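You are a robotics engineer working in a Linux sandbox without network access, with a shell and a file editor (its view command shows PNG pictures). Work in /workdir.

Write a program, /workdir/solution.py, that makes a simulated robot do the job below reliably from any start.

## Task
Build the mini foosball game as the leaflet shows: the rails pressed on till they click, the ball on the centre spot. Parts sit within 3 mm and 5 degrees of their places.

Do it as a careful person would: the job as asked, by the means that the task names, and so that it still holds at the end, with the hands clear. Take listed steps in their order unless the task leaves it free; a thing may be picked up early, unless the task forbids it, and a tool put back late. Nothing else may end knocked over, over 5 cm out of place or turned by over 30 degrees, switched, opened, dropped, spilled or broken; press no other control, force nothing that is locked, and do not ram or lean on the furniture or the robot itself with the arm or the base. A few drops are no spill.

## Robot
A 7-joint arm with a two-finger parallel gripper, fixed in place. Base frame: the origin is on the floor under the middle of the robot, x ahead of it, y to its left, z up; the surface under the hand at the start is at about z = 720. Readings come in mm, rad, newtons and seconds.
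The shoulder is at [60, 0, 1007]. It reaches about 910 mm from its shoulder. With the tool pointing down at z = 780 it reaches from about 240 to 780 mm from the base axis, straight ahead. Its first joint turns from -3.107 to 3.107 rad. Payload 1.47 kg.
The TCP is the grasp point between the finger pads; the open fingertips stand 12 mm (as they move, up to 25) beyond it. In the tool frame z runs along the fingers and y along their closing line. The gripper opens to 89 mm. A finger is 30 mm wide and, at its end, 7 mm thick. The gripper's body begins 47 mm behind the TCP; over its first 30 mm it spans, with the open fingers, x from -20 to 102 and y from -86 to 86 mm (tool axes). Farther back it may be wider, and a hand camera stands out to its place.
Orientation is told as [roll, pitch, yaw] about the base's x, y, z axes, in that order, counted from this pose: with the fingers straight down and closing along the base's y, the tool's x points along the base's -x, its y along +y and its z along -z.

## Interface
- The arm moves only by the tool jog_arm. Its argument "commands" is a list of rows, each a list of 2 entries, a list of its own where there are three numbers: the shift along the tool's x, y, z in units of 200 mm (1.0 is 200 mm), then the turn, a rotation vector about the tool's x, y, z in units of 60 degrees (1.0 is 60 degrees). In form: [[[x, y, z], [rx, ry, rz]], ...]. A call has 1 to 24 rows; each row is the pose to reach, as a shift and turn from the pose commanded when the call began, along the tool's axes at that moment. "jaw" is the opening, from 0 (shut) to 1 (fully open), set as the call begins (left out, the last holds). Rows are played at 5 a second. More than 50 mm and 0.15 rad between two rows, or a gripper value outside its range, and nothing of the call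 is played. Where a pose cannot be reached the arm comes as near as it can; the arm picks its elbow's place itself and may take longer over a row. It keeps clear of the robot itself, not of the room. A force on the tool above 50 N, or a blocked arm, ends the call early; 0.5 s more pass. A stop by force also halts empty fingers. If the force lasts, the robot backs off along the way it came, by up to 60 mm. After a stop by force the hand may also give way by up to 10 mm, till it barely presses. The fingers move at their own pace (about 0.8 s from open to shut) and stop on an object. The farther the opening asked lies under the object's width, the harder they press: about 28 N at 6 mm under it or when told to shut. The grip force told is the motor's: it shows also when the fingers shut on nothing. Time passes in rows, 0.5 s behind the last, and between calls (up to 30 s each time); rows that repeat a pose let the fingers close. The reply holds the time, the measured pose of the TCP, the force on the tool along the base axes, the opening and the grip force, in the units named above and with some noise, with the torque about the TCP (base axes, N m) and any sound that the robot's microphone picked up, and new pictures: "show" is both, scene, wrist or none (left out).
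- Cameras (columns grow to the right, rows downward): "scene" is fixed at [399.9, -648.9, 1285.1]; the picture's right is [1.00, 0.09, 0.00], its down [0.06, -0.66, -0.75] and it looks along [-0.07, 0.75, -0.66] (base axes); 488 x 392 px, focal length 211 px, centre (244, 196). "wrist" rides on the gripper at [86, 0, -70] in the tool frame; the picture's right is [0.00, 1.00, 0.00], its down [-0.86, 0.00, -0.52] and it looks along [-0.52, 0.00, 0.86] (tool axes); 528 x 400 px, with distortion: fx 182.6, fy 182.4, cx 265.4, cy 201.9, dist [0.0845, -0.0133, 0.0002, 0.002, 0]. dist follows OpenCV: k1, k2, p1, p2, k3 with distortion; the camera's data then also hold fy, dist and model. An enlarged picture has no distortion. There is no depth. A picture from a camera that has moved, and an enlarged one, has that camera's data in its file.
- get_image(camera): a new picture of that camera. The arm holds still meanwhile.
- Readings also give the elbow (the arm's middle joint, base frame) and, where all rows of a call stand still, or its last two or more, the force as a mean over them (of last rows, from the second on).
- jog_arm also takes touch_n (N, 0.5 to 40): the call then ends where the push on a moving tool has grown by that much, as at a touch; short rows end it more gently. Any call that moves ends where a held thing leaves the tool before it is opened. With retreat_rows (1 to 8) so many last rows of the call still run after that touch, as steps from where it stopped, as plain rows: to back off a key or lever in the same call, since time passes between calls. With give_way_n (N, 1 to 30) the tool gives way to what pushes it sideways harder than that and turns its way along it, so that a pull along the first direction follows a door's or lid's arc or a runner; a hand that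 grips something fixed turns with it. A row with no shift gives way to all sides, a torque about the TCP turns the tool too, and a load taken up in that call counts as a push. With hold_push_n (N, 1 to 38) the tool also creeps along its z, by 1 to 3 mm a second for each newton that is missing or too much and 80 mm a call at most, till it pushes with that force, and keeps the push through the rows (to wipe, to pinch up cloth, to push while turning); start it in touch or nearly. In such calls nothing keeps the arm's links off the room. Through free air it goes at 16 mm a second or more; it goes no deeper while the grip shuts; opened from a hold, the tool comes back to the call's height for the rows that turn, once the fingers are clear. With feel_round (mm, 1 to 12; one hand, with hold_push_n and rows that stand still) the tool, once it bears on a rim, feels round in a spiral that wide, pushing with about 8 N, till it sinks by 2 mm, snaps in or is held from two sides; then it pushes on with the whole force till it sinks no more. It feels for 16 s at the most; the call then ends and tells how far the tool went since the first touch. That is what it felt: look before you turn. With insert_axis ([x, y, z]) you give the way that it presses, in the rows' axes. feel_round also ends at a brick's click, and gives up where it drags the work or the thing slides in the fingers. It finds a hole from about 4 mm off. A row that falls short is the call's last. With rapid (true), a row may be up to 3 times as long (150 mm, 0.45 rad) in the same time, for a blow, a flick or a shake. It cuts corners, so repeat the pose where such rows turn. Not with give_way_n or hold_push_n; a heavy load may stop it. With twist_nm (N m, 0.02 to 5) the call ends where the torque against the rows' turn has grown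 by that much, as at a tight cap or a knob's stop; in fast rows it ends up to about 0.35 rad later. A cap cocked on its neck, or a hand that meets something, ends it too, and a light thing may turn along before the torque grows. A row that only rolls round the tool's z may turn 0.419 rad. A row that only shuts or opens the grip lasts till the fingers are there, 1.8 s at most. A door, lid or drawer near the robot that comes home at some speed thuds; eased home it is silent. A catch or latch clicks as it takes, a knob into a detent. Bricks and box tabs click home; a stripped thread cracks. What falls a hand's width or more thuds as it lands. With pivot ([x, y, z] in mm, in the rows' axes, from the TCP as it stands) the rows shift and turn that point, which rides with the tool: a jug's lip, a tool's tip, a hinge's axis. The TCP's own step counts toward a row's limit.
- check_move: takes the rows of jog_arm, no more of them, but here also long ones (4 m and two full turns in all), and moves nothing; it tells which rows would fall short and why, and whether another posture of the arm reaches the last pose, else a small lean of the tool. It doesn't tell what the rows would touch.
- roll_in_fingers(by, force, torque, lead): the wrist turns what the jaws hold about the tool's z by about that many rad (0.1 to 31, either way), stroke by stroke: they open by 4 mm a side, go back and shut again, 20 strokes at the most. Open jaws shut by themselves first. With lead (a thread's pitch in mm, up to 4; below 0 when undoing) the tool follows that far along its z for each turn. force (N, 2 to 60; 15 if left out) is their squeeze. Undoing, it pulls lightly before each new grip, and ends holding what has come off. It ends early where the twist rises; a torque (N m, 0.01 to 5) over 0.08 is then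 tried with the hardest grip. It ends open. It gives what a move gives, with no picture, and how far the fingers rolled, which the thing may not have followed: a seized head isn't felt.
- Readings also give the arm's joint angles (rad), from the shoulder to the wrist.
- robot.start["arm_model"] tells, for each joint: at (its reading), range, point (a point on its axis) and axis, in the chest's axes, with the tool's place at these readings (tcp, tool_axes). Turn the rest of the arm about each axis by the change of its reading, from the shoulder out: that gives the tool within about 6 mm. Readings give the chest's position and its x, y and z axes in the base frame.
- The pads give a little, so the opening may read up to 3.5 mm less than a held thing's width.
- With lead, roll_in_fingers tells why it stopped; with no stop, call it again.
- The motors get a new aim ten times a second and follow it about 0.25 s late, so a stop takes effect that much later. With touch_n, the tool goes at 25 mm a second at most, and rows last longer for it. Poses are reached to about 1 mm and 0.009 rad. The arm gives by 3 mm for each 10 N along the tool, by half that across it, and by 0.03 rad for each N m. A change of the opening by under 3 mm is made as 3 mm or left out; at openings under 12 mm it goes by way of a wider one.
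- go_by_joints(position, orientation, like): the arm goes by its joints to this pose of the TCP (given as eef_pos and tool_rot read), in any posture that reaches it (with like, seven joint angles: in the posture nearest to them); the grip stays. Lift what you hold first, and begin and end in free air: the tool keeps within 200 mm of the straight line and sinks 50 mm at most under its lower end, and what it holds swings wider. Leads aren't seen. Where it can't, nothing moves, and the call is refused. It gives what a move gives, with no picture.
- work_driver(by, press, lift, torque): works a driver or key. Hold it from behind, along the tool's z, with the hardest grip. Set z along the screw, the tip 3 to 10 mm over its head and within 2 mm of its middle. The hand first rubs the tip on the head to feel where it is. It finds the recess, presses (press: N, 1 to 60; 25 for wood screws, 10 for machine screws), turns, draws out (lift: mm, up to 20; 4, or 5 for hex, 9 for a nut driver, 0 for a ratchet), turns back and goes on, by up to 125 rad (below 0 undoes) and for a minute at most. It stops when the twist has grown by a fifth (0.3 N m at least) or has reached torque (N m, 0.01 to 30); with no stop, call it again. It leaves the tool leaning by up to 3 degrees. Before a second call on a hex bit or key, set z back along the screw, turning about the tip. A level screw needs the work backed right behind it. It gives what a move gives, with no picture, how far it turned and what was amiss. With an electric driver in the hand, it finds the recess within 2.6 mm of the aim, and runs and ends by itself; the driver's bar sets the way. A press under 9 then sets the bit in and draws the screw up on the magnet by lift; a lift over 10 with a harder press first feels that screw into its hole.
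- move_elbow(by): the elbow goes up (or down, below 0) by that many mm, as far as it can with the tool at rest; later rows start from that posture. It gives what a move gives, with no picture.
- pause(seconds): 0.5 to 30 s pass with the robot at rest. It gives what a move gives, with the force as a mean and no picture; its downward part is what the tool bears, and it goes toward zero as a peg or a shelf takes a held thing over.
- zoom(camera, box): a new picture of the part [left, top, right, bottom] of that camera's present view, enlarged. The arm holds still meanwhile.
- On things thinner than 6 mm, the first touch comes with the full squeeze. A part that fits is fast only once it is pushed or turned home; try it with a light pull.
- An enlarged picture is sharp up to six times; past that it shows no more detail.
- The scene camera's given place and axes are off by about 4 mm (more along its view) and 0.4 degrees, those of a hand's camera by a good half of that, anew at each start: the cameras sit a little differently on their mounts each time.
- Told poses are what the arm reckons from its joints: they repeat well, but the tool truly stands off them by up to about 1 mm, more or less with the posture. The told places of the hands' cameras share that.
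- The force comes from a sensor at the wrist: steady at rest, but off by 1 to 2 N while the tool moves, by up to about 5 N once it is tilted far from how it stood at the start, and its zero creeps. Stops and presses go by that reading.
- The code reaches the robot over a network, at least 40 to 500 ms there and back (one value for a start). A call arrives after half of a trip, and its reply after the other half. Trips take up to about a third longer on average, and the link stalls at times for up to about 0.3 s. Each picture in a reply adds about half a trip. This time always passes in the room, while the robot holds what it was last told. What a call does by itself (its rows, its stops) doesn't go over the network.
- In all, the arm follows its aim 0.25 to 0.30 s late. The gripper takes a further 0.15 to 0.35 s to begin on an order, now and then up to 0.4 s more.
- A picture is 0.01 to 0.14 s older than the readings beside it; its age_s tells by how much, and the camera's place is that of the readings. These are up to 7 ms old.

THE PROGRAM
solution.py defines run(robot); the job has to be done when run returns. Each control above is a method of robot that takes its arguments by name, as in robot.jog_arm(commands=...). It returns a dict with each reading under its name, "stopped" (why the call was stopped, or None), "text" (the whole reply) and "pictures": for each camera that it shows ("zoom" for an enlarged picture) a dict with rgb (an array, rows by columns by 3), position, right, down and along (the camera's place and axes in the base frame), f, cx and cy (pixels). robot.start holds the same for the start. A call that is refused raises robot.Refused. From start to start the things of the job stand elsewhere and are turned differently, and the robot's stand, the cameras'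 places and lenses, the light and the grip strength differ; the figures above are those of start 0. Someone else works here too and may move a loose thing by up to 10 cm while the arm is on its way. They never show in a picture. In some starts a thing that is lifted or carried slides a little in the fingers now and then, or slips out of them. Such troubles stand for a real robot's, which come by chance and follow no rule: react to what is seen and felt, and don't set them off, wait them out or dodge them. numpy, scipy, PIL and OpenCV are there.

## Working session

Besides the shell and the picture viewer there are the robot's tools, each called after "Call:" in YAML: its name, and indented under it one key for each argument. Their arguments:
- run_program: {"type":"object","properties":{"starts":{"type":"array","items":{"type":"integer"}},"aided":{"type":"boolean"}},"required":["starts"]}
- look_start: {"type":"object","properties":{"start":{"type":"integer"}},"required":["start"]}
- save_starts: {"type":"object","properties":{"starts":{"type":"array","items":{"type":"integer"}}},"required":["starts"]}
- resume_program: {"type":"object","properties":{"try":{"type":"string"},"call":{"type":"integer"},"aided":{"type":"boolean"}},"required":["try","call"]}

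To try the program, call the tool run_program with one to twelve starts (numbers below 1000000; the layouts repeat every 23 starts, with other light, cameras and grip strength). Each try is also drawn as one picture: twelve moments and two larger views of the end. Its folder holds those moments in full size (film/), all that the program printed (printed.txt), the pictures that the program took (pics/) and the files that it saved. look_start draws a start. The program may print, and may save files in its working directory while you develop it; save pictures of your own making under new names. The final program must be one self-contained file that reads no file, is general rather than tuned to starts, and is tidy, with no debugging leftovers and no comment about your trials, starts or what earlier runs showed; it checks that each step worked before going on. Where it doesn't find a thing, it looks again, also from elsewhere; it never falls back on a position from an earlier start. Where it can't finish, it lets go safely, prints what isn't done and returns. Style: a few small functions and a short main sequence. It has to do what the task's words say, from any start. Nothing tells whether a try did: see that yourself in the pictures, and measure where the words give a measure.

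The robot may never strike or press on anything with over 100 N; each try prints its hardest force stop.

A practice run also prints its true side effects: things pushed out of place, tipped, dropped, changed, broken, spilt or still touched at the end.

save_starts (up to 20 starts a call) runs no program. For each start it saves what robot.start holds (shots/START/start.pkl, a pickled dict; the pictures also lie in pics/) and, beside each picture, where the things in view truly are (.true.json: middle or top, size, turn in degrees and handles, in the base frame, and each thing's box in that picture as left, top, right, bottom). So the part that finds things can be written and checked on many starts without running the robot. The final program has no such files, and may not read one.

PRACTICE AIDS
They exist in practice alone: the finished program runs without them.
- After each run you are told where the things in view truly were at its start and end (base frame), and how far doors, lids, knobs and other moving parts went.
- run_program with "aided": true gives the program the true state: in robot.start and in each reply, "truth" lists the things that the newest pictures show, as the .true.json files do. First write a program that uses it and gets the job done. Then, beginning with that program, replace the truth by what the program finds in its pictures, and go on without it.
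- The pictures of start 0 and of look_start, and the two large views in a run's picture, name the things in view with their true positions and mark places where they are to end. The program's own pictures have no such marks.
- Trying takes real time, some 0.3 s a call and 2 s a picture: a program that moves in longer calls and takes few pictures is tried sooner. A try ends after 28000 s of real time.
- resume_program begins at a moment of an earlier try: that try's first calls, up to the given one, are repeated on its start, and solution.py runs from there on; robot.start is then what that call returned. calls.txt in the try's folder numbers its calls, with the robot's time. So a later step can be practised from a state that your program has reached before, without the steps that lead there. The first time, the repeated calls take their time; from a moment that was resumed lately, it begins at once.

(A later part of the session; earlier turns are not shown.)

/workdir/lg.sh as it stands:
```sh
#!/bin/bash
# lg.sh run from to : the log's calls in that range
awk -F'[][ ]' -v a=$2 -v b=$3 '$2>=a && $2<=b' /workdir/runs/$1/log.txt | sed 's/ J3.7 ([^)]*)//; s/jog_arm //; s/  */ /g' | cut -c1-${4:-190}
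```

```bash
cd /workdir && cat src/40_see.py src/45_fit.py src/50_find.py src/60_world.py
```

```text
# ---------------------------------------------------------------- pictures

HUES = {"red": (3, 12, 0.45), "wood": (43, 18, 1.15), "yellow": (55, 10, 0.5), "green": (125, 30, 0.28),
        "blue": (222, 25, 0.35)}


def ramp(values, middle, width):
    return np.clip(0.5 + (values - middle) / width, 0, 1)


def camera_pose(picture):
    axes = np.c_[picture["right"], picture["down"], picture["along"]]
    return frame(picture["position"], Rotation.from_matrix(axes).as_rotvec())


class View:
    """A picture without distortion, its camera's pose, and the hand that stands in the way."""

    def __init__(self, picture, pose, hand, opening):
        self.rgb = cv2.GaussianBlur(picture["rgb"].astype(np.float32), (0, 0), 0.7)
        self.focal, self.centre = picture["f"], np.array([picture["cx"], picture["cy"]]) - 0.5
        self.pose, self.hand, self.opening = pose, hand, opening
        self.maps = {}

    def colour(self, name):
        """For each pixel: how much it has this colour, and whether the fingers leave it free."""
        if name not in self.maps:
            hue, saturation, value = cv2.split(cv2.cvtColor(self.rgb, cv2.COLOR_RGB2HSV))
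            if name == "black":
                share = ramp(-value * (1 + saturation) / max(np.percentile(value, 75), 150), -0.62, 0.25)
                share *= ramp(-value * saturation, -32, 14)
            else:
                middle, width, least = HUES[name]
                strength = saturation + value / 255 if name == "wood" else saturation
                share = ramp(-abs((hue - middle + 180) % 360 - 180), -width, 6) * ramp(strength, least, 0.15)
                share *= ramp(value, 45, 30)
            free = np.ones_like(share)
            for solid in hand_boxes(self.opening)[2:]:
                corners = self.pixels(put(self.hand, lattice(*solid.T))).clip(-5000, 5000)
                cv2.fillConvexPoly(free, cv2.convexHull(corners.astype(np.int32)), 0)
            free = cv2.erode(free, np.ones((7, 7)), borderValue=0)
            self.maps[name] = np.dstack([share * free, free])
        return self.maps[name]

    def local(self, points):
        return put(inv(self.pose), points)

    def pixels(self, points):
        local = self.local(points)
        return self.centre + self.focal * local[..., :2] / np.maximum(local[..., 2:], 1e-3)

    def sees(self, points, others=()):
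        at, eye = self.pixels(points), self.pose[:3, 3]
        seen = ((at > 3) & (at < np.array(self.rgb.shape[1::-1]) - 4)).all(1)
        for boxes, pose in [(hand_boxes(self.opening)[1:], self.hand), *others]:
            seen[seen] = ~hidden(put(inv(pose), eye), put(inv(pose), points[seen]), boxes, 1.0)
        return seen

    def sample(self, image, points):
        at = self.pixels(points).astype(np.float32)
        return cv2.remap(image, at, None, cv2.INTER_LINEAR, borderMode=cv2.BORDER_REPLICATE)


class Camera:
    """The hand camera; self.mount is its pose in the tool frame."""

    def __init__(self, arm):
        self.arm, self.lens = arm, arm.robot.start["pictures"]["wrist"]
        self.size = np.array(self.lens["rgb"].shape[1::-1], float)
        self.mount = inv(arm.pose) @ camera_pose(self.lens)

    def zoom(self, low, high):
        half = self.size * np.clip(((high - low) / self.size).max() / 2, 0.085, 0.5)
        middle = np.clip((low + high) / 2, half, self.size - half)
        region = [int(value) for value in (*(middle - half), *(middle + half))]
        picture = self.arm.robot.zoom(camera="wrist", box=region)["pictures"]["zoom"]
        return View(picture, self.arm.pose @ self.mount, self.arm.pose, self.arm.opening)

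    def look(self):
        """A picture of all that lies ahead of the fingers."""
        return self.zoom(self.size * (0.125, 0), self.size * (0.875, 0.75))

    def study(self, shape, pose, rows=120):
        """Enlarged pictures of a part, strip by strip."""
        local = put(inv(self.arm.pose @ self.mount) @ pose, shape.edges[:, :3])
        rays = local[:, :2] / np.maximum(local[:, 2:], 1)
        squared = np.minimum((rays ** 2).sum(1, keepdims=True), 2)
        bend = 1 + self.lens["dist"][0] * squared + self.lens["dist"][1] * squared ** 2
        at = np.clip((self.lens["cx"], self.lens["cy"]) + self.lens["f"] * rays * bend, 0, self.size * (1, 0.82))
        (left, top), (right, bottom) = at.min(0) - 18, at.max(0) + 18
        cuts = np.linspace(max(top, 0), bottom, int((bottom - max(top, 0)) / max(rows, 0.75 * (right - left))) + 2)
        return [self.zoom(np.array([left, a - 5]), np.array([right, b + 5])) for a, b in zip(cuts, cuts[1:])]

    def scene(self):
        picture = self.arm.robot.get_image(camera="scene")["pictures"]["scene"]
        return View(picture, camera_pose(picture), self.arm.pose, self.arm.opening)

    def stance(self, target, spin, away, lean=0.0):
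        """A tool pose that has the target in the middle of the free view, leaning where it is far."""
        offset = (self.mount[0, 3] - 0.3 * away, 0, self.mount[2, 3] + away)
        bearing = heading(target - self.arm.shoulder)
        poses = [turned(bearing, target) @ frame(turn=(0, -lean - more, 0)) @ turned(spin + PI) @ DOWN
                 @ frame(np.negative(offset)) for more in (0, 0.15, -0.15, 0.3, -0.3, 0.45, 0.6, 0.75)]
        return max(poses, key=lambda pose: min(self.arm.spare_reach(pose), 15))


# ---------------------------------------------------------------- measuring by edges

def edges_near(view, shape, pose, reach, others):
    """The outline's points in view, the way across them, and the picture's edges along that way."""
    eye = view.pose[:3, 3]
    rows = shape.outline(put(inv(pose), eye))
    points, along = put(pose, rows[:, :3]), rows[:, 3:] @ pose[:3, :3].T
    across = np.cross(along, unit(points - eye))
    keep = (norm(across, axis=1) > 0.3) & view.sees(points, others)
    if keep.sum() < 8:
        return None
    points, along, across = points[keep], along[keep], unit(across[keep])
    pixel = np.median(view.local(points)[:, 2]) / view.focal
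    count = int(reach / (0.7 * pixel)) + 6
    offsets = np.arange(-count, count + 1) * 0.7 * pixel
    lines = points[:, None] + offsets[:, None] * across[:, None]
    profile = sum(view.sample(view.rgb, lines + k * pixel * along[:, None]) for k in (-1.5, 0, 1.5)) / 3
    slope = norm(np.sqrt(profile[:, 2:] + 20) - np.sqrt(profile[:, :-2] + 20), axis=2)
    before, here, after = slope[:, :-2], slope[:, 1:-1], slope[:, 2:]
    peaks = np.where((here > before) & (here >= after), here, 0)
    where = offsets[2:-2] + 0.35 * pixel * (before - after) / np.minimum(before - 2 * here + after, -1e-6)
    best = np.argsort(-peaks, axis=1)[:, :8]
    strength = np.take_along_axis(peaks, best, 1) ** 2
    return (points, across, np.take_along_axis(where, best, 1), strength / (strength + 0.4),
            np.full(len(points), pixel))


class Matching:
    """Outline points and the edges near them. A step of the pose moves the points by lever @ step."""

    def __init__(self, lever, where, weights, pixel):
        self.lever, self.where, self.weights, self.pixel = lever, where, weights, pixel

    def match(self, steps, slack):
        """After each step: the edge that suits each point best, and how well."""
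        blur = np.maximum(slack * norm(self.lever, axis=1), 0.7 * self.pixel + 0.1)[:, None]
        match = self.weights * np.exp(-0.5 * ((self.where - (steps @ self.lever.T)[..., None]) / blur) ** 2)
        return self.where[np.arange(len(blur)), match.argmax(-1)], match.max(-1)

    def best(self, steps, slack, count=1):
        score = self.match(steps, slack)[1].mean(1) - 0.003 * (steps ** 2).sum(1)
        return steps[np.argsort(-score)[:count]]

    def refine(self, steps, slacks, moved=0):
        for slack in slacks:
            edge, match = self.match(steps, slack)
            trust = self.lever.T * (match / (self.pixel + 0.2) ** 2)[:, None] * min(1, 100 / len(self.pixel))
            pull = trust @ edge[..., None] - np.reshape(moved, (-1, 1))
            steps = np.linalg.solve(trust @ self.lever + np.eye(6), pull)[..., 0]
        return steps

    def search(self):
        """The step, within the whole spread, that lays most of the outline on edges."""
        some = slice(None, None, len(self.lever) // 250 + 1)
        rough = Matching(self.lever[some], self.where[some], self.weights[some], self.pixel[some])
        steps = rough.best(np.random.default_rng(0).uniform(-1, 1, (1500, 6)), 0.08, 40)
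        steps = rough.refine(np.vstack([steps, np.zeros((1, 6))]), (0.1, 0.06, 0.06, 0.03, 0.03, 0, 0))
        step = self.best(steps, 0)
        for axis in np.eye(6)[self.lever.any(0)]:
            step = self.best(np.vstack([step, step + (np.linspace(-1, 1, 61)[:, None] - step) * axis]), 0.02)
        return step


def fit(shape, pose, views, spread, axes=None, others=()):
    """Moves the pose onto the edges in the views; returns it and the share of its outline that is seen.

    spread: how far off the pose may be, along and about the given axes (by default its own).
    """
    axes, spread = (pose if axes is None else axes), np.array(spread, float)
    start, moved = pose, np.zeros(6)
    reach = spread[:3].max() + spread[3:].max() * shape.size
    for share in (1, 0.2, 0.05):
        found = [edges_near(view, shape, pose, reach * share + 0.5, others) for view in views]
        if not any(found):
            return start, 0.0
        points, across, *edges = map(np.concatenate, zip(*filter(None, found)))
        across = across @ axes[:3, :3]
        matching = Matching(np.c_[across, np.cross(put(inv(axes), points), across)] * spread, *edges)
        step = matching.refine(matching.search() if share == 1 else np.zeros((1, 6)), (0.02, 0, 0, 0), moved)
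        moved = moved + step[0]
        pose = axes @ frame(*(moved * spread).reshape(2, 3)) @ inv(axes) @ start
    return pose, matching.match(step, 0)[1].mean()


# ---------------------------------------------------------------- finding by colour

def filled(views, colour, points, others=()):
    """How well the views agree that the colour is at these points (an array of rows by columns)."""
    samples = (view.sample(view.colour(colour), points) * (view.sees(points[0], others)[:, None] if others else 1)
               for view in views)
    shown, seen = np.moveaxis(sum(samples), -1, 0)
    return (shown / (seen + 0.1)) ** 2


def contrast(shape, pose, views, others=()):
    """Near 1 where the part's colours fill its place and stop at its bounds."""
    return 2 * np.mean([sign * filled(views, colour, put(pose, points)[None], others).mean()
                        for colour, sign, points in shape.probes(inv(level(pose)) @ pose)])


def measure(shape, pose, views, shift, others=()):
    """Fits a part at rest that may be off by the shift; returns how sure that is, and its pose."""
    fits = [fit(shape, pose @ turn, views, shape.play(shift), level(pose), others) for turn in shape.alike]
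    pose, support = max(fits, key=lambda result: result[1])
    return support * contrast(shape, pose, views, others), pose


def apart(shape, one, other):
    """How far the part's corners lie from each other in two poses."""
    return min(norm(put(one @ twin, shape.corners) - put(other, shape.corners), axis=1).max()
               for twin in shape.twins)


def overlaps(shape, pose, others):
    """How many of the others, given as (boxes, pose), take up the part's place."""
    points = put(pose, shape.filling)
    return sum(np.mean(distance(put(inv(place), points), boxes) < 2) > 0.15 for boxes, place in others)


class Area:
    """A piece of the table as some views show it, in layers of cells."""

    def __init__(self, views, middle, half, cell=3.0):
        self.views, self.cell, self.layers, self.ranked = views, cell, {}, {}
        self.yaw, self.margin = heading(middle[:3, 0]), int(215 / cell)
        axes = [np.arange(-count, count + 1) * cell for count in (np.array(half) / cell).astype(int) + self.margin]
        self.cells = put(turned(self.yaw, (*middle[:2, 3], 0)), lattice(*axes, [0])).reshape(len(axes[0]), -1, 3)

    def layer(self, colour, height):
        height = max(TABLE + 1, 5 * round(height / 5))
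        if (colour, height) not in self.layers:
            self.layers[colour, height] = filled(self.views, colour, self.cells + height * UP)
        return self.layers[colour, height]

    def window(self, image, offset=(0, 0)):
        row, column = (self.margin + round(value / self.cell) for value in offset[:2])
        return image[row:, column:][:image.shape[0] - 2 * self.margin, :image.shape[1] - 2 * self.margin]

    def guesses(self, shape, rest):
        """Rows of (score, x, y, yaw): for each turn of the part, where its colours suit best."""
        probes = [(sign, self.layer(colour, point[2]), point)
                  for colour, sign, points in shape.probes(rest) for point in put(rest, points)]
        span = 2 * PI / (len(shape.twins) if rest[2, 2] > 0.99 else 1)
        for yaw in spaced(0, span, 2 * self.cell / max(norm(point[:2]) for *_, point in probes)):
            turn, score = turned(yaw)[:3, :3], np.zeros(self.window(self.cells).shape[:2], np.float32)
            for sign, layer, point in probes:
                cv2.scaleAdd(self.window(layer, turn @ point), 2 * sign / len(probes), score, score)
            peaks = (score > 0.2) & (score == cv2.dilate(score, np.ones((9, 9))))
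            yield np.c_[score[peaks], self.window(self.cells)[peaks][:, :2], np.full(peaks.sum(), self.yaw + yaw)]

    def find(self, shape, count=1, taken=(), least=0.12):
        """The poses of up to that many such parts, leaving out places that other parts take."""
        if shape not in self.ranked:
            guesses = [(*row, rest) for rest in shape.rests for rows in self.guesses(shape, rest) for row in rows]
            self.ranked[shape] = sorted(guesses, key=lambda guess: -guess[0])[:1500]
        tried, rated, found = [], [], []
        for score, x, y, yaw, rest in self.ranked[shape]:
            pose = turned(yaw, (x, y, 0)) @ rest
            if len(tried) > 1 + 2 * count:
                break
            if any(apart(shape, pose, other) < 25 for _, other in tried) or overlaps(shape, pose, taken) \
                    or overlaps(shape, pose, tried) > 1:
                continue
            tried.append((shape.boxes, pose))
            rated.append((*measure(shape, pose, self.views, 2.5 * self.cell, taken), score, 0))
        self.debug = sorted(rated, key=lambda entry: -entry[0])
        for rating, pose, *_ in sorted(rated, key=lambda entry: -entry[0]):
            if rating > least and not overlaps(shape, pose, [(shape.boxes, other) for other in found]):
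                found.append(pose)
        return found[:count]
# ---------------------------------------------------------------- where things are

CLEAR = 832.0


class World:
    """The board, the parts that are built in (placed on the board) and the loose ones (placed in the room)."""

    def __init__(self, robot):
        self.arm = Arm(robot)
        self.camera = Camera(self.arm)
        self.board, self.built, self.loose = None, [], []

    def things(self):
        return [(BOARD, self.board), *((shape, self.board @ place) for shape, place in self.built), *self.loose]

    def solids(self):
        return [(shape.boxes, pose) for shape, pose in self.things()]

    def bench(self):
        """Axes under the board's middle, with y away from the robot."""
        away = self.board[:3, 1] @ (self.board[:3, 3] - self.arm.shoulder)
        return self.board @ turned(PI * (away < 0), (0, 0, -24))

    def view_of(self, target, spin, away, lean=0.0):
        self.arm.travel(self.camera.stance(np.array(target), spin, away, lean), CLEAR + 60)
        return self.camera.look()

    def find_board(self):
        """Looks where the scene camera suggests, and then all along the robot's front."""
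        room = Area([self.camera.scene()], frame(self.arm.shoulder), (750, 750), 8.0)
        hints = np.vstack([*room.guesses(BOARD, BOARD.rests[0])])
        bearing = self.arm.polar(self.arm.pose)[0]
        spots = [*hints[np.argsort(-hints[:, 0])[:1], 1:3],
                 *(put(turned(bearing + turn, self.arm.shoulder), (520, 0, 0))[:2] for turn in (0, 0.5, -0.5, 1, -1))]
        for x, y in spots:
            view = self.view_of((x, y, TABLE), 0, 380)
            for self.board in Area([view], frame((x, y, 0)), (220, 220), 5.0).find(BOARD, least=0.2):
                return
        raise Trouble("the board was not found")

    def calibrate(self):
        """Finds how the camera truly sits on the hand, from the board seen in several directions."""
        marks, seen = BOARD.edges[::10, :3], []
        for spin, away, lean in ((0, 200, 0.3), (1.2, 230, 0), (2.5, 230, 0.15), (0, 260, -0.2), (-1.5, 230, 0)):
            view = self.view_of(self.board[:3, 3], spin, away, lean)
            pose = fit(BOARD, self.board, [view], (16, 16, 0, 0, 0, 0.05))[0]
            pose, support = fit(BOARD, pose, [view], (2, 2, 8, 0.015, 0.015, 0.01))
            if support > 0.45:
                shown = marks[view.sees(put(pose, marks))]
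                seen.append((view, shown, view.pixels(put(pose, shown))))

        def misses(values):
            error, board = frame(values[:3], values[3:6]), self.board @ turned(values[9], values[6:9])
            pixels = [view.pixels(put(view.pose @ inv(view.pose @ error) @ board, shown)) - at
                      for view, shown, at in seen]
            return np.r_[0.3 * np.vstack(pixels).ravel(), values[:3] / 3, values[3:6] / 0.007, values[8] / 0.5]

        if len(seen) < 4:
            raise Trouble("the board was not seen well enough")
        values = least_squares(misses, np.zeros(10), x_scale="jac", loss="soft_l1").x
        self.camera.mount = self.camera.mount @ frame(values[:3], values[3:6])
        self.board = self.board @ turned(values[9], values[6:9])

    def track_board(self, view, held=()):
        """Measures the board anew in a close view."""
        others = [*self.solids()[1:], *held]
        pose, support = fit(BOARD, self.board, [view], (4, 4, 1.5, 0, 0, 0.02), others=others)
        if support < 0.4:
            raise Trouble("the board is not where it was")
        self.board = pose

    def survey(self):
        """Looks over the whole bench from both sides and lists the loose parts."""
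        bench, views = self.bench(), []
        for spin, y, order in ((0, -50, 1), (2.6, -130, -1)):
            views += [self.view_of(put(bench, (x, y, 0)), spin, 360) for x in np.linspace(-500, 460, 7)[::order]]
        self.loose = []
        area = Area(views, bench @ frame((0, -70, 0)), (700, 290))
        for least, shape in product((0.3, 0.12), SEARCH_ORDER):
            missing = self.missing(shape)
            if missing:
                self.loose += [(shape, pose) for pose in area.find(shape, missing, self.solids(), least)]

    def missing(self, shape):
        return sum(kind is shape for kind, _ in STEPS) - sum(kind is shape for kind, _ in self.things())

    def search_near(self, shape, spot):
        """Looks for a part that has left its spot, first round about, then everywhere."""
        bench = self.bench()
        views = [self.view_of((*(spot[:2] + shift * bench[:2, 0]), TABLE), spin, 330)
                 for spin, shift in ((0, -70), (0, 70), (1.3, 0), (2.6, 70), (2.6, -70))]
        area = Area(views, frame(spot), (220, 220))
        self.loose += [(shape, pose) for pose in area.find(shape, 1, self.solids(), 0.2)]


SEARCH_ORDER = (SIDE_WALL, RED_WALL, BLUE_WALL, RED_THREE, BLUE_THREE, RED_TWO, BLUE_TWO, LONG_RAIL, SHORT_RAIL,
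                POST, BALL)
```

```bash
cd /workdir && cat src/70_hand.py src/90_run.py dbg/log.py dbg/z.py ed.py tmp/rf.py
```

```text
# ---------------------------------------------------------------- choosing a grip

def grips(shape):
    """Tool poses in the part's axes, each with how little it is liked."""
    leans = (0, 0.18, -0.18, 0.36, -0.36, 0.54, -0.54)
    for (rank, (x, z)), flip, lean in product(enumerate(shape.holds), shape.flips, leans):
        pad = (x, 0, z + 10 * np.cos(lean) + 15.5 * abs(np.sin(lean)))
        grip = frame(pad, (0, lean, 0)) @ turned(flip) @ DOWN @ frame((0, 0, 10 - fingertip(shape.width)))
        yield 0.7 * rank + 10 * lean ** 2, grip


def strain(arm, tool, opening, points):
    """How awkward a tool pose is: near the arm's limits, or with the hand near these points."""
    boxes, local = hand_boxes(opening), put(inv(tool), points)
    lowest = min(put(tool, lattice(*solid.T))[:, 2].min() for solid in boxes[:2]) - TABLE
    room = distance(local[norm(local, axis=1) < 190], boxes).min(initial=lowest - 10)
    spare = min(arm.spare_reach(tool), arm.spare_reach(raised(tool, 100)) + 10)
    shortfalls = np.array([(35 - spare) / 12, -spare, (abs(arm.polar(tool)[3]) - 2.4) / 0.2, 5 - room])
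    return np.sum(np.maximum(shortfalls, 0) ** 2)


def obstacles(world):
    """Points on all known things, and on the leaflet's stand behind the board."""
    behind = lattice(spaced(-330, 330, 12), [0], spaced(0, 270, 12))
    behind[:, 1] = 120 + 0.45 * behind[:, 2]
    return np.vstack([put(world.bench(), behind), *(put(pose, shape.edges[:, :3]) for shape, pose in world.things())])


def plan(world, shape, sources, goal, skip=0):
    """Chooses the part and the grip; returns its pose, the grip, and the turn it gets at the goal."""
    points, opening, plans = obstacles(world), shape.width + 12, []
    for dislike, grip in grips(shape):
        placing = [strain(world.arm, goal @ twin @ grip, opening, points) for twin in shape.twins]
        for pose, twin in product(sources, shape.twins):
            cost = dislike + min(placing) + strain(world.arm, pose @ twin @ grip, opening, points)
            plans.append((cost, pose @ twin, grip, shape.twins[np.argmin(placing)]))
    plans.sort(key=lambda entry: entry[0])
    return plans[skip % len(plans)]


# ---------------------------------------------------------------- taking and placing

SLIDES = ((0, 3, 0.03), (3, 8, 0.1), (14, 10, 0.1))
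NOTHING = np.zeros((0, 3))


def pick(world, shape, pose, grip):
    """Looks closely, grips the part and lifts it; returns its pose in the tool frame."""
    arm, camera = world.arm, world.camera
    world.loose = [(kind, other) for kind, other in world.loose if kind is not shape or apart(shape, pose, other) > 1]
    top = put(pose, shape.corners)[:, 2].max()
    for tips, shift in ((CLEAR + 25, 7), (top + 20, 3)):
        tool = pose @ grip
        hover = raised(tool, tips + 25 - tool[2, 3])
        if shift > 3:
            arm.travel(hover, CLEAR + 50, jaw=(shape.width + 12) / FULL_OPENING)
        elif arm.line(hover, touch_n=5):
            raise Trouble("the hand met something")
        rating, seen = measure(shape, pose, camera.study(shape, pose, 400), shift, world.solids())
        if rating < 0.06:
            raise Trouble("it is not where it was")
        pose = min((seen @ twin for twin in shape.twins), key=lambda other: norm(twist(pose, other)[3:]))
    tool = pose @ grip
    if arm.follow([raised(tool, above) for above in np.linspace(arm.pose[2, 3] - tool[2, 3], 0, 14)], touch_n=5):
        raise Trouble("the fingers met something")
    arm.jaws(max(0, shape.width - 9))
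    held = inv(arm.pose) @ pose
    held[1, 3] = 0
    check_grip(arm, shape)
    arm.line(raised(arm.pose, 25), 5)
    arm.line(raised(pose, CLEAR - put(pose, shape.corners)[:, 2].min()) @ inv(held))
    check_grip(arm, shape)
    return inv(grip)


def check_grip(arm, shape):
    if not -4.5 < arm.opening - shape.width < 1.5:
        raise Trouble("it is not in the fingers")


def measure_held(world, shape, held):
    """The part's pose in the tool frame, from close views; it may have slid on the pads."""
    arm = world.arm
    for _ in range(3):
        check_grip(arm, shape)
        views = world.camera.study(shape, arm.pose @ held)
        fits = [fit(shape, arm.pose @ raised(held, sunk), views, (slide, 0.5, slide, 0.001, turn, 0.001),
                    arm.pose @ frame((0, 0, 15))) for sunk, slide, turn in SLIDES]
        pose, support = max(fits, key=lambda result: result[1])
        before, held = held, inv(arm.pose) @ pose
        if support > 0.3 and apart(shape, before, held) < 4:
            return held
    raise Trouble("it is not seen in the fingers")


def enter(arm, shape, tool):
    """Leads a part into its guides; between two posts one end goes first. Tells whether it went freely."""
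    stops = [(7, -1.3, 4.5), (-0.5, -1.3, 4.5), (-0.5, 1.3, 4.5), (-5, 1.3, 0), (-7, 0, 0)]
    stops = np.array(stops if shape.between_posts else [(2.5, 0, 0), (-8, 0, 0)]) + (shape.entry, 0, 0)
    path = [row for one, other in zip(stops, stops[1:]) for row in np.linspace(one, other, 6)[1:]]
    arm.settle(tool(*stops[0]), inv(tool(0)) @ tool.seat)
    torque = np.array(arm.reply["wrist_torque"])
    stopped = arm.follow([tool(*row) for row in path], touch_n=4)
    return not stopped and abs((arm.reply["wrist_torque"] - torque) @ arm.pose[:3, 1]) < 0.2


def place(world, shape, held, spot):
    """Carries the part to its spot on the board and lowers it until it is borne."""
    arm = world.arm

    def tool(above, along=0, dip=0):
        return world.board @ spot @ frame((along, 0, above), (0, dip / shape.corners[-1, 0], 0)) @ inv(held)

    arm.swing(tool(CLEAR - put(world.board @ spot, shape.corners)[:, 2].min()))
    for _ in range(5):
        held = measure_held(world, shape, held)
        arm.line(tool(shape.entry + 8), 8, touch_n=5)
        world.track_board(world.camera.look(), [(shape.boxes, arm.pose @ held)])
        held = measure_held(world, shape, held)
        tool.seat = world.board @ spot
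        if enter(arm, shape, tool):
            arm.line(tool(-0.5), 4, touch_n=6)
        elif shape is POST and arm.pose[2, 3] < tool(shape.entry + 1.5)[2, 3]:
            arm.follow([arm.pose] * 2, hold_push_n=8, feel_round=2, insert_axis=list(-arm.pose[2, :3]))
        if arm.pose[2, 3] - tool(0)[2, 3] < 4:
            return
        check_grip(arm, shape)
        arm.line(tool(shape.entry + 20), 10)
    raise Trouble("it does not go in")


def inspect(world, shape, pose):
    """Looks at a part from the present place and from beside it; returns its pose and how much is seen."""
    arm = world.arm
    views = world.camera.study(shape, pose, 400)
    arm.line(max((arm.pose @ frame((0, side, 0)) for side in (-70, 70)), key=arm.spare_reach))
    views += world.camera.study(shape, pose, 400)
    fits = [fit(shape, raised(pose, lift), views, (shift, shift, shift + lift, turn, turn, turn / 2), pose, world.solids())
            for lift, shift, turn in ((0, 2, 0.01), (5, 6, 0.08))]
    return max(fits, key=lambda result: result[1])


def let_go(world, shape):
    arm = world.arm
    arm.jaws(shape.width + 10)
    arm.line(raised(arm.pose, 30), 6)
    arm.line(raised(arm.pose, max(0, CLEAR + 40 - arm.pose[2, 3])))


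def press(world, shape, spot):
    """Presses a rail down with shut fingers, harder and harder, until it clicks."""
    arm, clicks = world.arm, world.arm.clicks
    for along in (0, 50, -50):
        top = world.board @ spot @ frame((along, 0, 16 + fingertip(0)))
        tool = min((top @ turned(flip) @ DOWN for flip in (0, PI)),
                   key=lambda pose: strain(arm, pose, 0, NOTHING) + norm(twist(arm.pose, pose)[3:]))
        arm.travel(raised(tool, 25), CLEAR + 30, jaw=0)
        arm.line(raised(tool, -5), 3, touch_n=4)
        while arm.clicks == clicks and arm.reply["force"][2] < 44:
            give = np.multiply(arm.reply["force"], (0.15, 0.15, 0))
            if arm.follow([frame(give - 2.5 * UP) @ arm.pose]) or abs(arm.pose[2, 3] - tool[2, 3]) > 5:
                break
        arm.line(raised(tool, 60), 10)
        if arm.clicks > clicks:
            return
    raise Trouble("it does not click")
def build(world, shape, spot):
    for attempt in range(4):
        if not any(kind is shape for kind, _ in world.loose):
            world.survey()
        sources = [pose for kind, pose in world.loose if kind is shape]
        if not sources:
            raise Trouble("it was not found")
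        cost, pose, grip, twin = plan(world, shape, sources, world.board @ spot)
        if cost > 100:
            raise Trouble("it is out of reach")
        try:
            held = pick(world, shape, pose, grip)
            place(world, shape, held, spot @ twin)
        except Trouble:
            if world.arm.opening > 3 and world.arm.reply["finger_force"] > 8:
                raise
            let_go(world, shape)
            world.search_near(shape, world.arm.pose[:3, 3])
            continue
        let_go(world, shape)
        inspect(world, shape, world.board @ spot)
        world.built.append((shape, spot))
        if shape in (LONG_RAIL, SHORT_RAIL):
            press(world, shape, spot)
        return
    raise Trouble("gave up")


def run(robot):
    world = World(robot)
    world.arm.straighten()
    world.find_board()
    world.calibrate()
    world.survey()
    for shape, spot in STEPS:
        build(world, shape, spot)


# ======== debugging hooks
import time as _time, pickle as _pickle, traceback as _tb, re as _re
_L=open('log.txt','w'); _F=open('fits.pkl','wb'); _S=dict(t=0,n=0,truth=[],views=0)
def LOG(*a): print(f"[{_S['n']} {_S['t']:.0f}]",*a,file=_L,flush=True)
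def _f(v,n=1): return '('+' '.join(f'{x:.{n}f}' for x in np.ravel(v))+')'
def _tw(a,b): t=twist(a,b); return _f(t[:3],2)+_f(np.degrees(t[3:]),2)
class _Robot:
    def __init__(s,r):
        s.r=r; s.start=r.start
    def __getattr__(s,k):
        def call(**kw):
            r=getattr(s.r,k)(**kw); _S['n']+=1; _S['t']=r.get('t',_S['t'])
            if r.get('truth'): _S['truth']=r['truth']
            if r.get('pictures'): _S['views']+=1
            if k not in('zoom','get_image','check_move'):
                o={a:(round(b,2) if isinstance(b,float) else b) for a,b in kw.items() if a not in('commands','insert_axis','position','orientation','like')}
                extra=[l for l in r['text'].split('\n') if not _re.match(r'(t|eef_pos|tool_rot|force|wrist_torque|gripper_width|finger_force|joint angles|elbow|chest position|chest axes|joints allow[^:]*|mean force):',l) and l.strip()]
                LOG('  .',k,len(kw.get('commands',())),o or '',_f(r['eef_pos']),_f(np.degrees(r['tool_rot'])),'F',_f(r['force']),'T',_f(r['wrist_torque'],2),'w',r['gripper_width'],'J3/7',_f(np.array(r['joint angles'])[[2,6]],2),' | '.join(extra).replace('the force on the tool changed by as much as was asked; the commanded pose now lies on the row\'s line, as far along as the tool got','TOUCH')[:400])
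            return r
        return call
def _wrap(name,after,owner=None):
    g=globals(); f=getattr(owner,name) if owner else g[name]
    def w(*a,**k):
        try: r=f(*a,**k)
        except Trouble as e: LOG('TROUBLE in',name,e); raise
        after(r,*a,**k); return r
    if owner: setattr(owner,name,w)
    else: g[name]=w
_depth=[0]
def _draw(view,shape,pose):
    im=view.rgb.clip(0,255).astype('u1')
    P=put(pose,shape.outline(put(inv(pose),view.pose[:3,3]))[:,:3]); P=P[view.sees(P)]
    for u,v in view.pixels(P): im[int(round(v)):,int(round(u)):][:2,:2]=(255,0,255)
    return im
def _fit_after(r,shape,pose,views,spread,axes=None,others=()):
    if len(views)<=4:
        _pickle.dump(dict(n=_S['n'],k=[v.k for v in views],shape=shape.name,pose=pose,got=r,spread=spread,axes=axes,others=others,views=[(v.focal,v.centre,v.pose,v.hand,v.opening) for v in views]),_F); _F.flush()
        if r[1]>=_S.get(('best',_S['n']),0):
            A=pose if axes is None else axes
            LOG('  fit',shape.name,len(views),_tw(A,r[0]@inv(pose)@A),round(r[1],2))
            _S[('best',_S['n'])]=r[1]; cv2.imwrite(f"v{_S['n']:04d}.jpg",np.hstack([_draw(v,shape,r[0]) for v in views])[...,::-1],[1,92])
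_wrap('__init__',lambda r,v,*a: setattr(v,'k',_S['views']),View)
_wrap('fit',_fit_after)
_wrap('measure',lambda r,shape,pose,views,*a,**k: len(views)<=4 and LOG(' measure',shape.name,round(r[0],2),_f(r[1][:3,3])))
_wrap('plan',lambda r,w,shape,*a,**k: LOG('PLAN',shape.name,round(r[0],1),_f(r[1][:3,3]),'grip',_f(r[2][:3,3]),'lean',round(float(np.degrees(np.arccos(min(1,-r[2][2,2]))))),'spin',round(w.arm.polar(r[1]@r[2])[3],2)))
_wrap('survey',lambda r,w: LOG('SURVEY missing',[s.name for s in SEARCH_ORDER if w.missing(s)]),World)
_wrap('calibrate',lambda r,w: LOG('CAL',_f(w.camera.mount[:3,3],2),_f(Rotation.from_matrix(w.camera.mount[:3,:3]).as_rotvec(),5),_f(w.board[:3,3])),World)
_wrap('inspect',lambda r,w,shape,pose: LOG('INSPECT',shape.name,_tw(pose,r[0]),round(r[1],2),'apart',round(apart(shape,pose,r[0]),1)))
for _n in ('pick','place'): _wrap(_n,lambda r,w,shape,*a,_n=_n,**k: LOG(_n.upper(),shape.name,'done'))
_run=run
def run(robot):
    t0=_time.process_time()
    try: _run(_Robot(robot))
    except Exception: LOG(_tb.format_exc()); print(_tb.format_exc().strip().split('\n')[-1])
    LOG('END cpu',round(_time.process_time()-t0),'views',_S['views'])


def _run(robot):
    w=World(robot); arm,cam=w.arm,w.camera
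    cam.error=frame((0.31,1.95,-0.80),np.radians((-0.01,-0.30,-0.12)))
    P=turned(np.radians(44),(552.8,181.5,724)); P=P if (inv(arm.pose)@P)[0,3]*1<99 else P
    def m(tag,P):
        vs=cam.study(SIDE_WALL,P); h=vs[0].hand
        Q,s=fit(SIDE_WALL,P,vs,(5,2,5,0.01,0.03,0.01),h@frame((0,0,15)))
        LOG('M',tag,'world',_f(Q[:3,3],2),'pitch',_f(np.degrees(np.arcsin(Q[2,0])),2),'inhand',_f((inv(h)@Q)[:3,3],2),'hand-told',_tw(arm.pose,h),round(s,2)); return inv(h)@Q
    m('hover',P)
    for k in range(3):
        arm.line(raised(arm.pose,-15),4); H=m('down',P)
    arm.jaws(0); H=m('shut',arm.pose@H)
    arm.line(raised(arm.pose,25),5); H=m('up25',arm.pose@H)
    arm.line(raised(arm.pose,85)); H=m('up110',arm.pose@H)
    arm.swing(frame((462,457,890),(0,0,np.radians(140)))@DOWN); H=m('swung',arm.pose@H)
def sub(p,a,b):
    p='/workdir/'+p; s=open(p).read(); assert s.count(a)==1,(p,a,s.count(a)); open(p,'w').write(s.replace(a,b))
def between(p,a,b,new):
    p='/workdir/'+p; s=open(p).read(); i=s.index(a); j=s.index(b,i+1) if b else len(s); open(p,'w').write(s[:i]+new+s[j:])
from ds import *
import os
def fits(run):
    out=[]; f=open(f'/workdir/runs/{run}/fits.pkl','rb')
    while True:
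        try: out.append(pickle.load(f))
        except EOFError: return out
def views_of(run,e):
    files=sorted(p for p in glob.glob(f'/workdir/runs/{run}/pics/*.png') if not os.path.basename(p).startswith('000'))
    vs=[]
    for k,(f,c,pose,hand,op) in zip(e['k'],e['views']):
        rgb=cv2.imread(files[k-1])[...,::-1].copy()
        vs.append(View(dict(rgb=rgb,f=f,cx=c[0]+.5,cy=c[1]+.5),pose,hand,op))
    return vs
SH={s.name:s for s in [BOARD,*SEARCH_ORDER]}
def F(v,n=2): return '('+' '.join(f'{x:.{n}f}' for x in np.ravel(v))+')'
def TW(a,b): t=twist(a,b); return F(t[:3])+F(np.degrees(t[3:]))
```

```bash
cd /workdir && ls runs | tail -30 && tail -30 runs/019_start32/log.txt | cut -c1-330 && grep -o 'J3/7 ([^)]*)' runs/019_start32/log.txt | awk 'NR%12==0' | tr '\n' ' '
```

```text
006_start12
006_start3
007_start1
007_start10
007_start12
007_start17
007_start2
007_start20
007_start21
007_start4
007_start6
007_start7
008_start7
009_start7
010_start7
011_start7
012_start30
012_start7
013_start30
014_start30
015_start30
016_start30
017_start30
018_start26
018_start28
018_start30
019_start26
019_start28
019_start30
019_start32
[297 604]   fit red 2-player rod 1 (-0.42 -0.20 -0.26)(-0.12 -0.07 0.03) 0.64
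[297 604]  measure red 2-player rod 0.4 (537.6 518.7 775.1)
[297 604] Traceback (most recent call last):
  File "solution.py", line 1028, in run
    try: _run(_Robot(robot))
         ~~~~^^^^^^^^^^^^^^^
  File "solution.py", line 973, in run
    build(world, shape, spot)
    ~~~~~^^^^^^^^^^^^^^^^^^^^
  File "solution.py", line 949, in build
    held = pick(world, shape, pose, grip)
  File "solution.py", line 999, in w
    try: r=f(*a,**k)
           ~^^^^^^^^
  File "solution.py", line 835, in pick
    if arm.follow([raised(tool, above) for above in np.linspace(arm.pose[2, 3] - tool[2, 3], 0, 14)], touch_n=5):
       ~~~~~~~~~~^^^^^^^^^^^^^^^^^^^^^^^^^^^^^^^^^^^^^^^^^^^^^^^^^^^^^^^^^^^^^^^^^^^^^^^^^^^^^^^^^^^^^^^^^^^^^^^
  File "solution.py", line 342, in follow
    if self.note(self.robot.jog_arm(commands=rows, **options)):
                 ~~~~~~~~~~~~~~~~~~^^^^^^^^^^^^^^^^^^^^^^^^^^
  File "solution.py", line 987, in call
    r=getattr(s.r,k)(**kw); _S['n']+=1; _S['t']=r.get('t',_S['t'])
           ~~~~~~~~~~~~^^
Refused: row 1 steps farther than a row can; nothing moved

[297 604] END cpu 61 views 116
J3/7 (0.02 0.34) J3/7 (-0.30 -2.48) J3/7 (-0.41 -0.91) J3/7 (-0.50 -2.01) J3/7 (-0.59 -1.11) J3/7 (-1.47 -0.55) J3/7 (-0.90 -0.36) J3/7 (-1.57 -0.73) J3/7 (-1.07 2.22) J3/7 (-0.93 -0.53) J3/7 (-0.90 1.61) J3/7 (-0.99 2.39) J3/7 (-2.07 1.19) J3/7 (-1.52 0.76) J3/7 (-1.61 1.34) 
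```

```bash
cd /workdir && cat tmp/truth.py tmp/ds.py tmp/mont.py; ls shots | tr '\n' ' '; cat runs/019_start30/printed.txt | head -40; ls runs/019_start30 | grep -v '^v0' 
```

```text
import json,pickle
for s in range(23):
    d=pickle.load(open(f'shots/{s}/start.pkl','rb'))
    T={}
    for c in ('scene','wrist'):
        for t in json.load(open(f'shots/{s}/pics/000_{c}.true.json'))['things']:
            T[(t['name'],tuple(t['centre']))]=t
    print('==',s,d['eef_pos'],d['tool_rot'],d['chest position'],'J',d['joint angles'],'scene',d['pictures']['scene']['position'],d['pictures']['scene']['f'],'wf',d['pictures']['wrist']['f'],d['pictures']['wrist']['rgb'].shape)
    print('  ','; '.join(f"{t['name'].replace('-player rod','').replace(' goal wall','G').replace('corner post','P').replace('side wall','SW').replace(' rail','R')} {[int(x) for x in t['centre']]} {int(t['yaw'])}"+(f" tilt{t['tilt']}" if t['tilt'] else '') for t in T.values()))
import sys,pickle,glob,json,re
sys.path.insert(0,'/workdir/tmp')
import numpy as np
src=''.join(open(f).read() for f in sorted(glob.glob('/workdir/src/[0-9]*.py')))
exec(compile(src,'solution','exec'))
STARTS=[1,2,4,6,7,10,12,17,20,21]
NAMES={'game board':BOARD,'corner post':POST,'side wall':SIDE_WALL,'red goal wall':RED_WALL,'blue goal wall':BLUE_WALL,'red two-player rod':RED_TWO,'red three-player rod':RED_THREE,'blue two-player rod':BLUE_TWO,'blue three-player rod':BLUE_THREE,'small ball':BALL,'long rail':LONG_RAIL,'short rail':SHORT_RAIL}
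def tpose(t):
    s=NAMES[t['name']]; T=turned(np.radians(t['yaw']),t['centre'])
    if 'rod' in t['name']: return T@turned(PI/2)@frame((-22,0,12))@turned(0) if False else T@turned(-PI/2)@frame((-22,0,12))
    off={BOARD:(0,0,12),POST:(0,0,-42),SIDE_WALL:(0,0,-30),RED_WALL:(0,-10.5,-30),BLUE_WALL:(0,-10.5,-30),BALL:(0,0,0)}.get(s,(0,0,-8))
    return T@frame(off)
class Fake:
    def __init__(s,start): s.start=start
def load(s):
    d=pickle.load(open(f'/workdir/runs/007_start{s}/data.pkl','rb'))
    cam=Camera(Arm(Fake(d['start'])))
    T={}
    for _,_,tr in d['log']:
        for t in tr: T[(t['name'],tuple(t['centre']))]=t
    views=[View(p,camera_pose(p),camera_pose(p)@inv(cam.mount),o) for p,o,_ in d['log']]
    return d,cam,views,list(T.values())
def draw(view,items,scale=1):
    im=cv2.resize(view.rgb,None,fx=scale,fy=scale,interpolation=cv2.INTER_CUBIC).clip(0,255).astype('u1')
    for shape,pose,*col in items:
        rows=shape.outline(put(inv(pose),view.pose[:3,3])); P=put(pose,rows[:,:3]); P=P[view.sees(P)]
        for u,v in (view.pixels(P)+.5)*scale-.5: im[int(round(v)),int(round(u))]=col[0] if col else (255,0,255)
    return im
def sheet(ims,name,cols):
    h=max(i.shape[0] for i in ims); w=max(i.shape[1] for i in ims)
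    ims=[np.pad(i,((0,h-i.shape[0]),(0,w-i.shape[1]),(0,0))) for i in ims]
    ims+= [ims[0]*0]*(-len(ims)%cols)
    cv2.imwrite(f'/workdir/tmp/{name}.png',np.vstack([np.hstack(ims[i:i+cols]) for i in range(0,len(ims),cols)])[...,::-1])
class Ax:
    C=dict(k=(0,0,0),r=(255,0,0),b=(0,0,255),orange=(255,140,0),g=(0,160,0),y=(200,200,0),c=(0,200,200),m=(255,0,255))
    def __init__(s,xr,yr,xt,yt,w=500,h=340):
        s.im=np.full((h,w,3),255,'u1'); s.xr,s.yr,s.w,s.h=xr,yr,w,h
        for x in np.arange(xr[0],xr[1],xt): u=s.at(x,yr[0])[0]; s.im[:,u]=220; cv2.putText(s.im,f'{x:.3g}',(u,h-3),0,.35,(0,0,0))
        for y in np.arange(yr[0]+yt,yr[1],yt): v=s.at(xr[0],y)[1]; s.im[v]=220; cv2.putText(s.im,f'{y:.3g}',(2,v),0,.35,(0,0,0))
    def at(s,x,y): return int((x-s.xr[0])/(s.xr[1]-s.xr[0])*(s.w-1)),int((s.yr[1]-y)/(s.yr[1]-s.yr[0])*(s.h-1))
    def plot(s,x,y,m='.',c='k',ms=3): cv2.circle(s.im,s.at(x,y),1 if ms>2 else 0,s.C[c],-1)
import sys
from PIL import Image
def mont(files,out,cols,scale=1):
    ims=[Image.open(f).convert('RGB') for f in files]
    w=max(i.width for i in ims);h=max(i.height for i in ims)
    rows=(len(ims)+cols-1)//cols
    M=Image.new('RGB',(int(w*scale)*cols,int(h*scale)*rows))
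    for k,i in enumerate(ims):
        M.paste(i.resize((int(i.width*scale),int(i.height*scale)),Image.LANCZOS),((k%cols)*int(w*scale),(k//cols)*int(h*scale)))
    M.save(out)
if __name__=='__main__':
    mont(sys.argv[4:],sys.argv[1],int(sys.argv[2]),float(sys.argv[3]))
0 1 10 11 12 13 14 15 16 17 18 19 2 20 21 22 3 4 5 6 7 8 9 calls.txt
film
film.png
fits.pkl
log.txt
pics
printed.txt
solution.py
```

```bash
cd /workdir && ./lg.sh 019_start32 270 297 330 | grep -v ' fit ' ; grep -n 'J3/7' runs/019_start32/log.txt | sed -E 's/^[0-9]+:\[([0-9]+) [0-9]+\] +\. ([a-z_]+) ([0-9]+) (\{[^}]*\})? *(\([^)]*\)).*J3.7 (\([^)]*\)).*/\1 \3 \5 \6/' | awk 'NR<60' | tr '\n' ';'
```

```text
[270 559] . 4 (351.7 324.9 894.0) (0.0 0.1 -92.0) F (-0.1 0.0 0.1) T (0.00 -0.02 0.01) w 6.0 
[270 559] PICK blue goal wall done
[271 564] . 22 (499.0 69.4 893.9) (-0.2 -0.1 178.6) F (0.0 0.1 0.2) T (-0.01 -0.01 0.00) w 6.0 
[275 567] . 2 {'touch_n': 5} (500.1 71.6 880.5) (-0.1 -0.1 178.7) F (0.0 0.2 -0.1) T (-0.02 -0.01 0.00) w 6.0 
[280 571] . 5 {'touch_n': 4} (499.9 70.6 881.3) (0.1 3.3 179.2) F (-0.4 0.0 0.2) T (0.01 -0.06 0.02) w 6.0 
[281 573] . 5 {'touch_n': 4} (499.0 69.4 880.3) (0.1 3.1 179.0) F (0.1 0.1 0.0) T (0.01 0.02 0.01) w 6.0 
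[282 575] . 5 {'touch_n': 4} (499.5 70.7 880.2) (-0.1 2.9 178.7) F (-0.2 0.1 -0.3) T (0.00 -0.04 0.01) w 6.0 
[283 577] . 5 {'touch_n': 4} (499.7 70.3 880.5) (0.1 3.0 179.0) F (-0.5 0.0 0.3) T (0.01 -0.08 0.01) w 6.0 
[284 582] . 20 {'touch_n': 4} (500.4 69.9 867.0) (0.3 0.5 178.9) F (-0.6 0.2 -0.3) T (-0.01 -0.10 0.00) w 6.0 
[285 586] . 16 {'touch_n': 6} (501.8 70.8 806.8) (-0.1 -0.3 179.0) F (-0.4 0.0 0.2) T (-0.02 -0.05 0.02) w 6.0 stopped in row 16: TOUCH
[285 586] PLACE blue goal wall done
[286 588] . 3 {'jaw': 0.18} (502.0 70.7 807.0) (-0.1 -0.3 179.0) F (-0.2 0.0 0.6) T (0.02 -0.04 0.01) w 16.1 
[287 590] . 5 (502.4 70.2 837.1) (0.0 -0.3 179.0) F (-0.3 0.3 0.3) T (-0.03 -0.06 -0.01) w 16.1 
[288 591] . 2 (502.2 70.6 871.8) (0.0 -0.3 179.0) F (-0.1 -0.2 0.4) T (0.03 -0.02 0.00) w 16.1 
[290 593] . 3 (501.1 0.7 871.6) (-0.1 -0.3 179.0) F (-0.3 0.3 0.4) T (-0.04 -0.04 -0.01) w 16.1 
[291 593] INSPECT blue goal wall (-1.15 -0.74 1.05)(-0.23 0.24 -0.05) 0.79 apart 1.9
[291 593] PLAN red 2-player rod 0.0 (534.6 521.3 770.5) grip (39.0 0.0 12.9) lean 0 spin -0.87
[292 596] . 1 {'jaw': 0.25} (500.5 0.4 881.6) (0.0 -0.3 179.0) F (-0.3 0.2 0.2) T (-0.02 -0.05 -0.01) w 22.1 
[293 602] . 24 {'jaw': 0.25} (506.1 392.9 882.9) (1.1 -0.4 -179.7) F (0.2 0.6 0.2) T (-0.07 0.03 0.00) w 22.1 
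[294 603] . 8 {'jaw': 0.25} (505.0 415.4 882.1) (1.4 0.1 -179.9) F (-0.8 -0.1 0.5) T (0.01 -0.12 0.01) w 22.1 out of reach, approached as far as the arm can: row 2 (row 2: joint 1 at its end (1 is at the shoulder); short by 19.0 mm and 0.0 rad)
[295 603] measure red 2-player rod 0.4 (537.2 518.5 775.4)
[296 604] . 5 {'touch_n': 5} (505.3 415.3 880.9) (1.4 0.1 -179.9) F (-0.2 0.1 0.6) T (0.00 -0.03 0.00) w 22.1 out of reach, approached as far as the arm can: row 1 (row 1: joint 1 at its end (1 is at the shoulder); short by 22.0 mm and 0.017 rad)
[297 604] measure red 2-player rod 0.4 (537.6 518.7 775.1)
[297 604] Traceback (most recent call last):
[297 604] END cpu 61 views 116
1 0 (444.9 296.1 1006.8) (0.13 -2.48);3 24 (477.1 224.6 1024.0) (0.00 -0.61);4 11 (541.4 228.4 1028.7) (-0.03 -0.00);6 10 (447.2 188.0 891.6) (-0.02 0.01);7 2 (447.4 188.2 861.0) (-0.01 0.01);9 2 (446.8 188.2 891.3) (-0.01 0.01);10 21 (504.6 199.5 903.8) (-0.09 -1.24);12 20 (497.2 202.2 903.4) (-0.07 -2.52);14 24 (477.6 199.6 922.9) (-0.04 -0.73);15 13 (530.4 228.9 930.8) (-0.17 -0.04);17 24 (494.3 230.0 903.0) (-0.20 1.51);19 24 (400.0 459.3 968.2) (0.02 0.34);20 10 (408.6 626.0 988.3) (0.06 0.03);22 8 (447.0 539.6 1008.1) (0.03 0.00);24 8 (472.8 412.5 1008.4) (-0.02 -0.01);26 10 (472.8 249.6 1007.8) (-0.12 0.01);28 10 (474.3 81.6 1007.7) (-0.33 0.05);30 10 (472.1 -85.9 1008.3) (-0.50 0.09);32 10 (467.0 -252.9 1008.6) (-0.70 -0.00);34 24 (382.7 -228.7 1008.2) (-0.79 -1.79);35 9 (362.2 -221.7 1008.2) (-0.83 -2.20);37 10 (356.1 -66.3 1007.9) (-0.55 -2.20);39 9 (353.8 85.4 1009.0) (-0.39 -2.33);41 9 (354.6 236.7 1007.3) (-0.30 -2.48);43 9 (358.9 392.2 1006.6) (-0.20 -2.59);45 9 (361.9 548.6 1007.9) (-0.16 -2.62);47 8 (330.0 629.8 989.7) (-0.14 -2.63);49 23 (380.5 457.3 882.5) (-0.30 -1.56);51 2 (379.3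 455.9 849.3) (-0.29 -1.55);53 14 (380.1 457.0 796.8) (-0.29 -1.58);54 3 (380.1 457.0 796.9) (-0.29 -1.58);55 5 (380.5 457.3 822.0) (-0.29 -1.57);56 4 (379.6 455.4 908.7) (-0.30 -1.52);57 14 (420.0 366.5 908.8) (-0.48 -0.86);60 10 (420.6 365.6 829.8) (-0.42 -0.91);64 5 (419.6 365.6 823.3) (-0.41 -0.91);65 5 (419.8 364.7 812.2) (-0.41 -0.92);66 2 (419.5 364.9 804.9) (-0.40 -0.93);67 3 (419.0 365.6 804.4) (-0.40 -0.93);68 5 (419.4 365.9 834.5) (-0.41 -0.90);69 2 (420.0 365.5 872.2) (-0.42 -0.87);71 3 (349.3 366.4 871.7) (-0.38 -0.70);73 1 (349.7 366.6 882.3) (-0.38 -0.69);74 20 (284.8 266.3 881.8) (-0.48 -1.97);76 2 (285.7 265.6 849.4) (-0.50 -1.98);78 14 (285.7 265.1 796.6) (-0.52 -2.06);79 3 (285.6 265.0 797.0) (-0.52 -2.06);80 5 (286.0 265.3 821.5) (-0.50 -2.01);81 4 (285.5 265.9 909.4) (-0.47 -1.94);82 20 (593.2 362.5 908.3) (-0.54 -1.15);85 10 (593.8 362.0 829.3) (-0.51 -1.19);89 5 (593.3 362.3 823.1) (-0.50 -1.20);90 5 (593.4 362.6 822.2) (-0.50 -1.19);91 5 (594.0 362.4 812.0) (-0.49 -1.19);92 3 (593.5 362.6 804.8) (-0.49 -1.19);93 3 (592.9 362.4 803.5) (-0.49 -1.19);94 6 (592.6 362.3 833.4) (-0.53 -1.19);95 2 (592.8 362.6 871.9) (-0.54 -1.18);97 3 (522.4 363.2 871.6) (-0.59 -1.12);
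```

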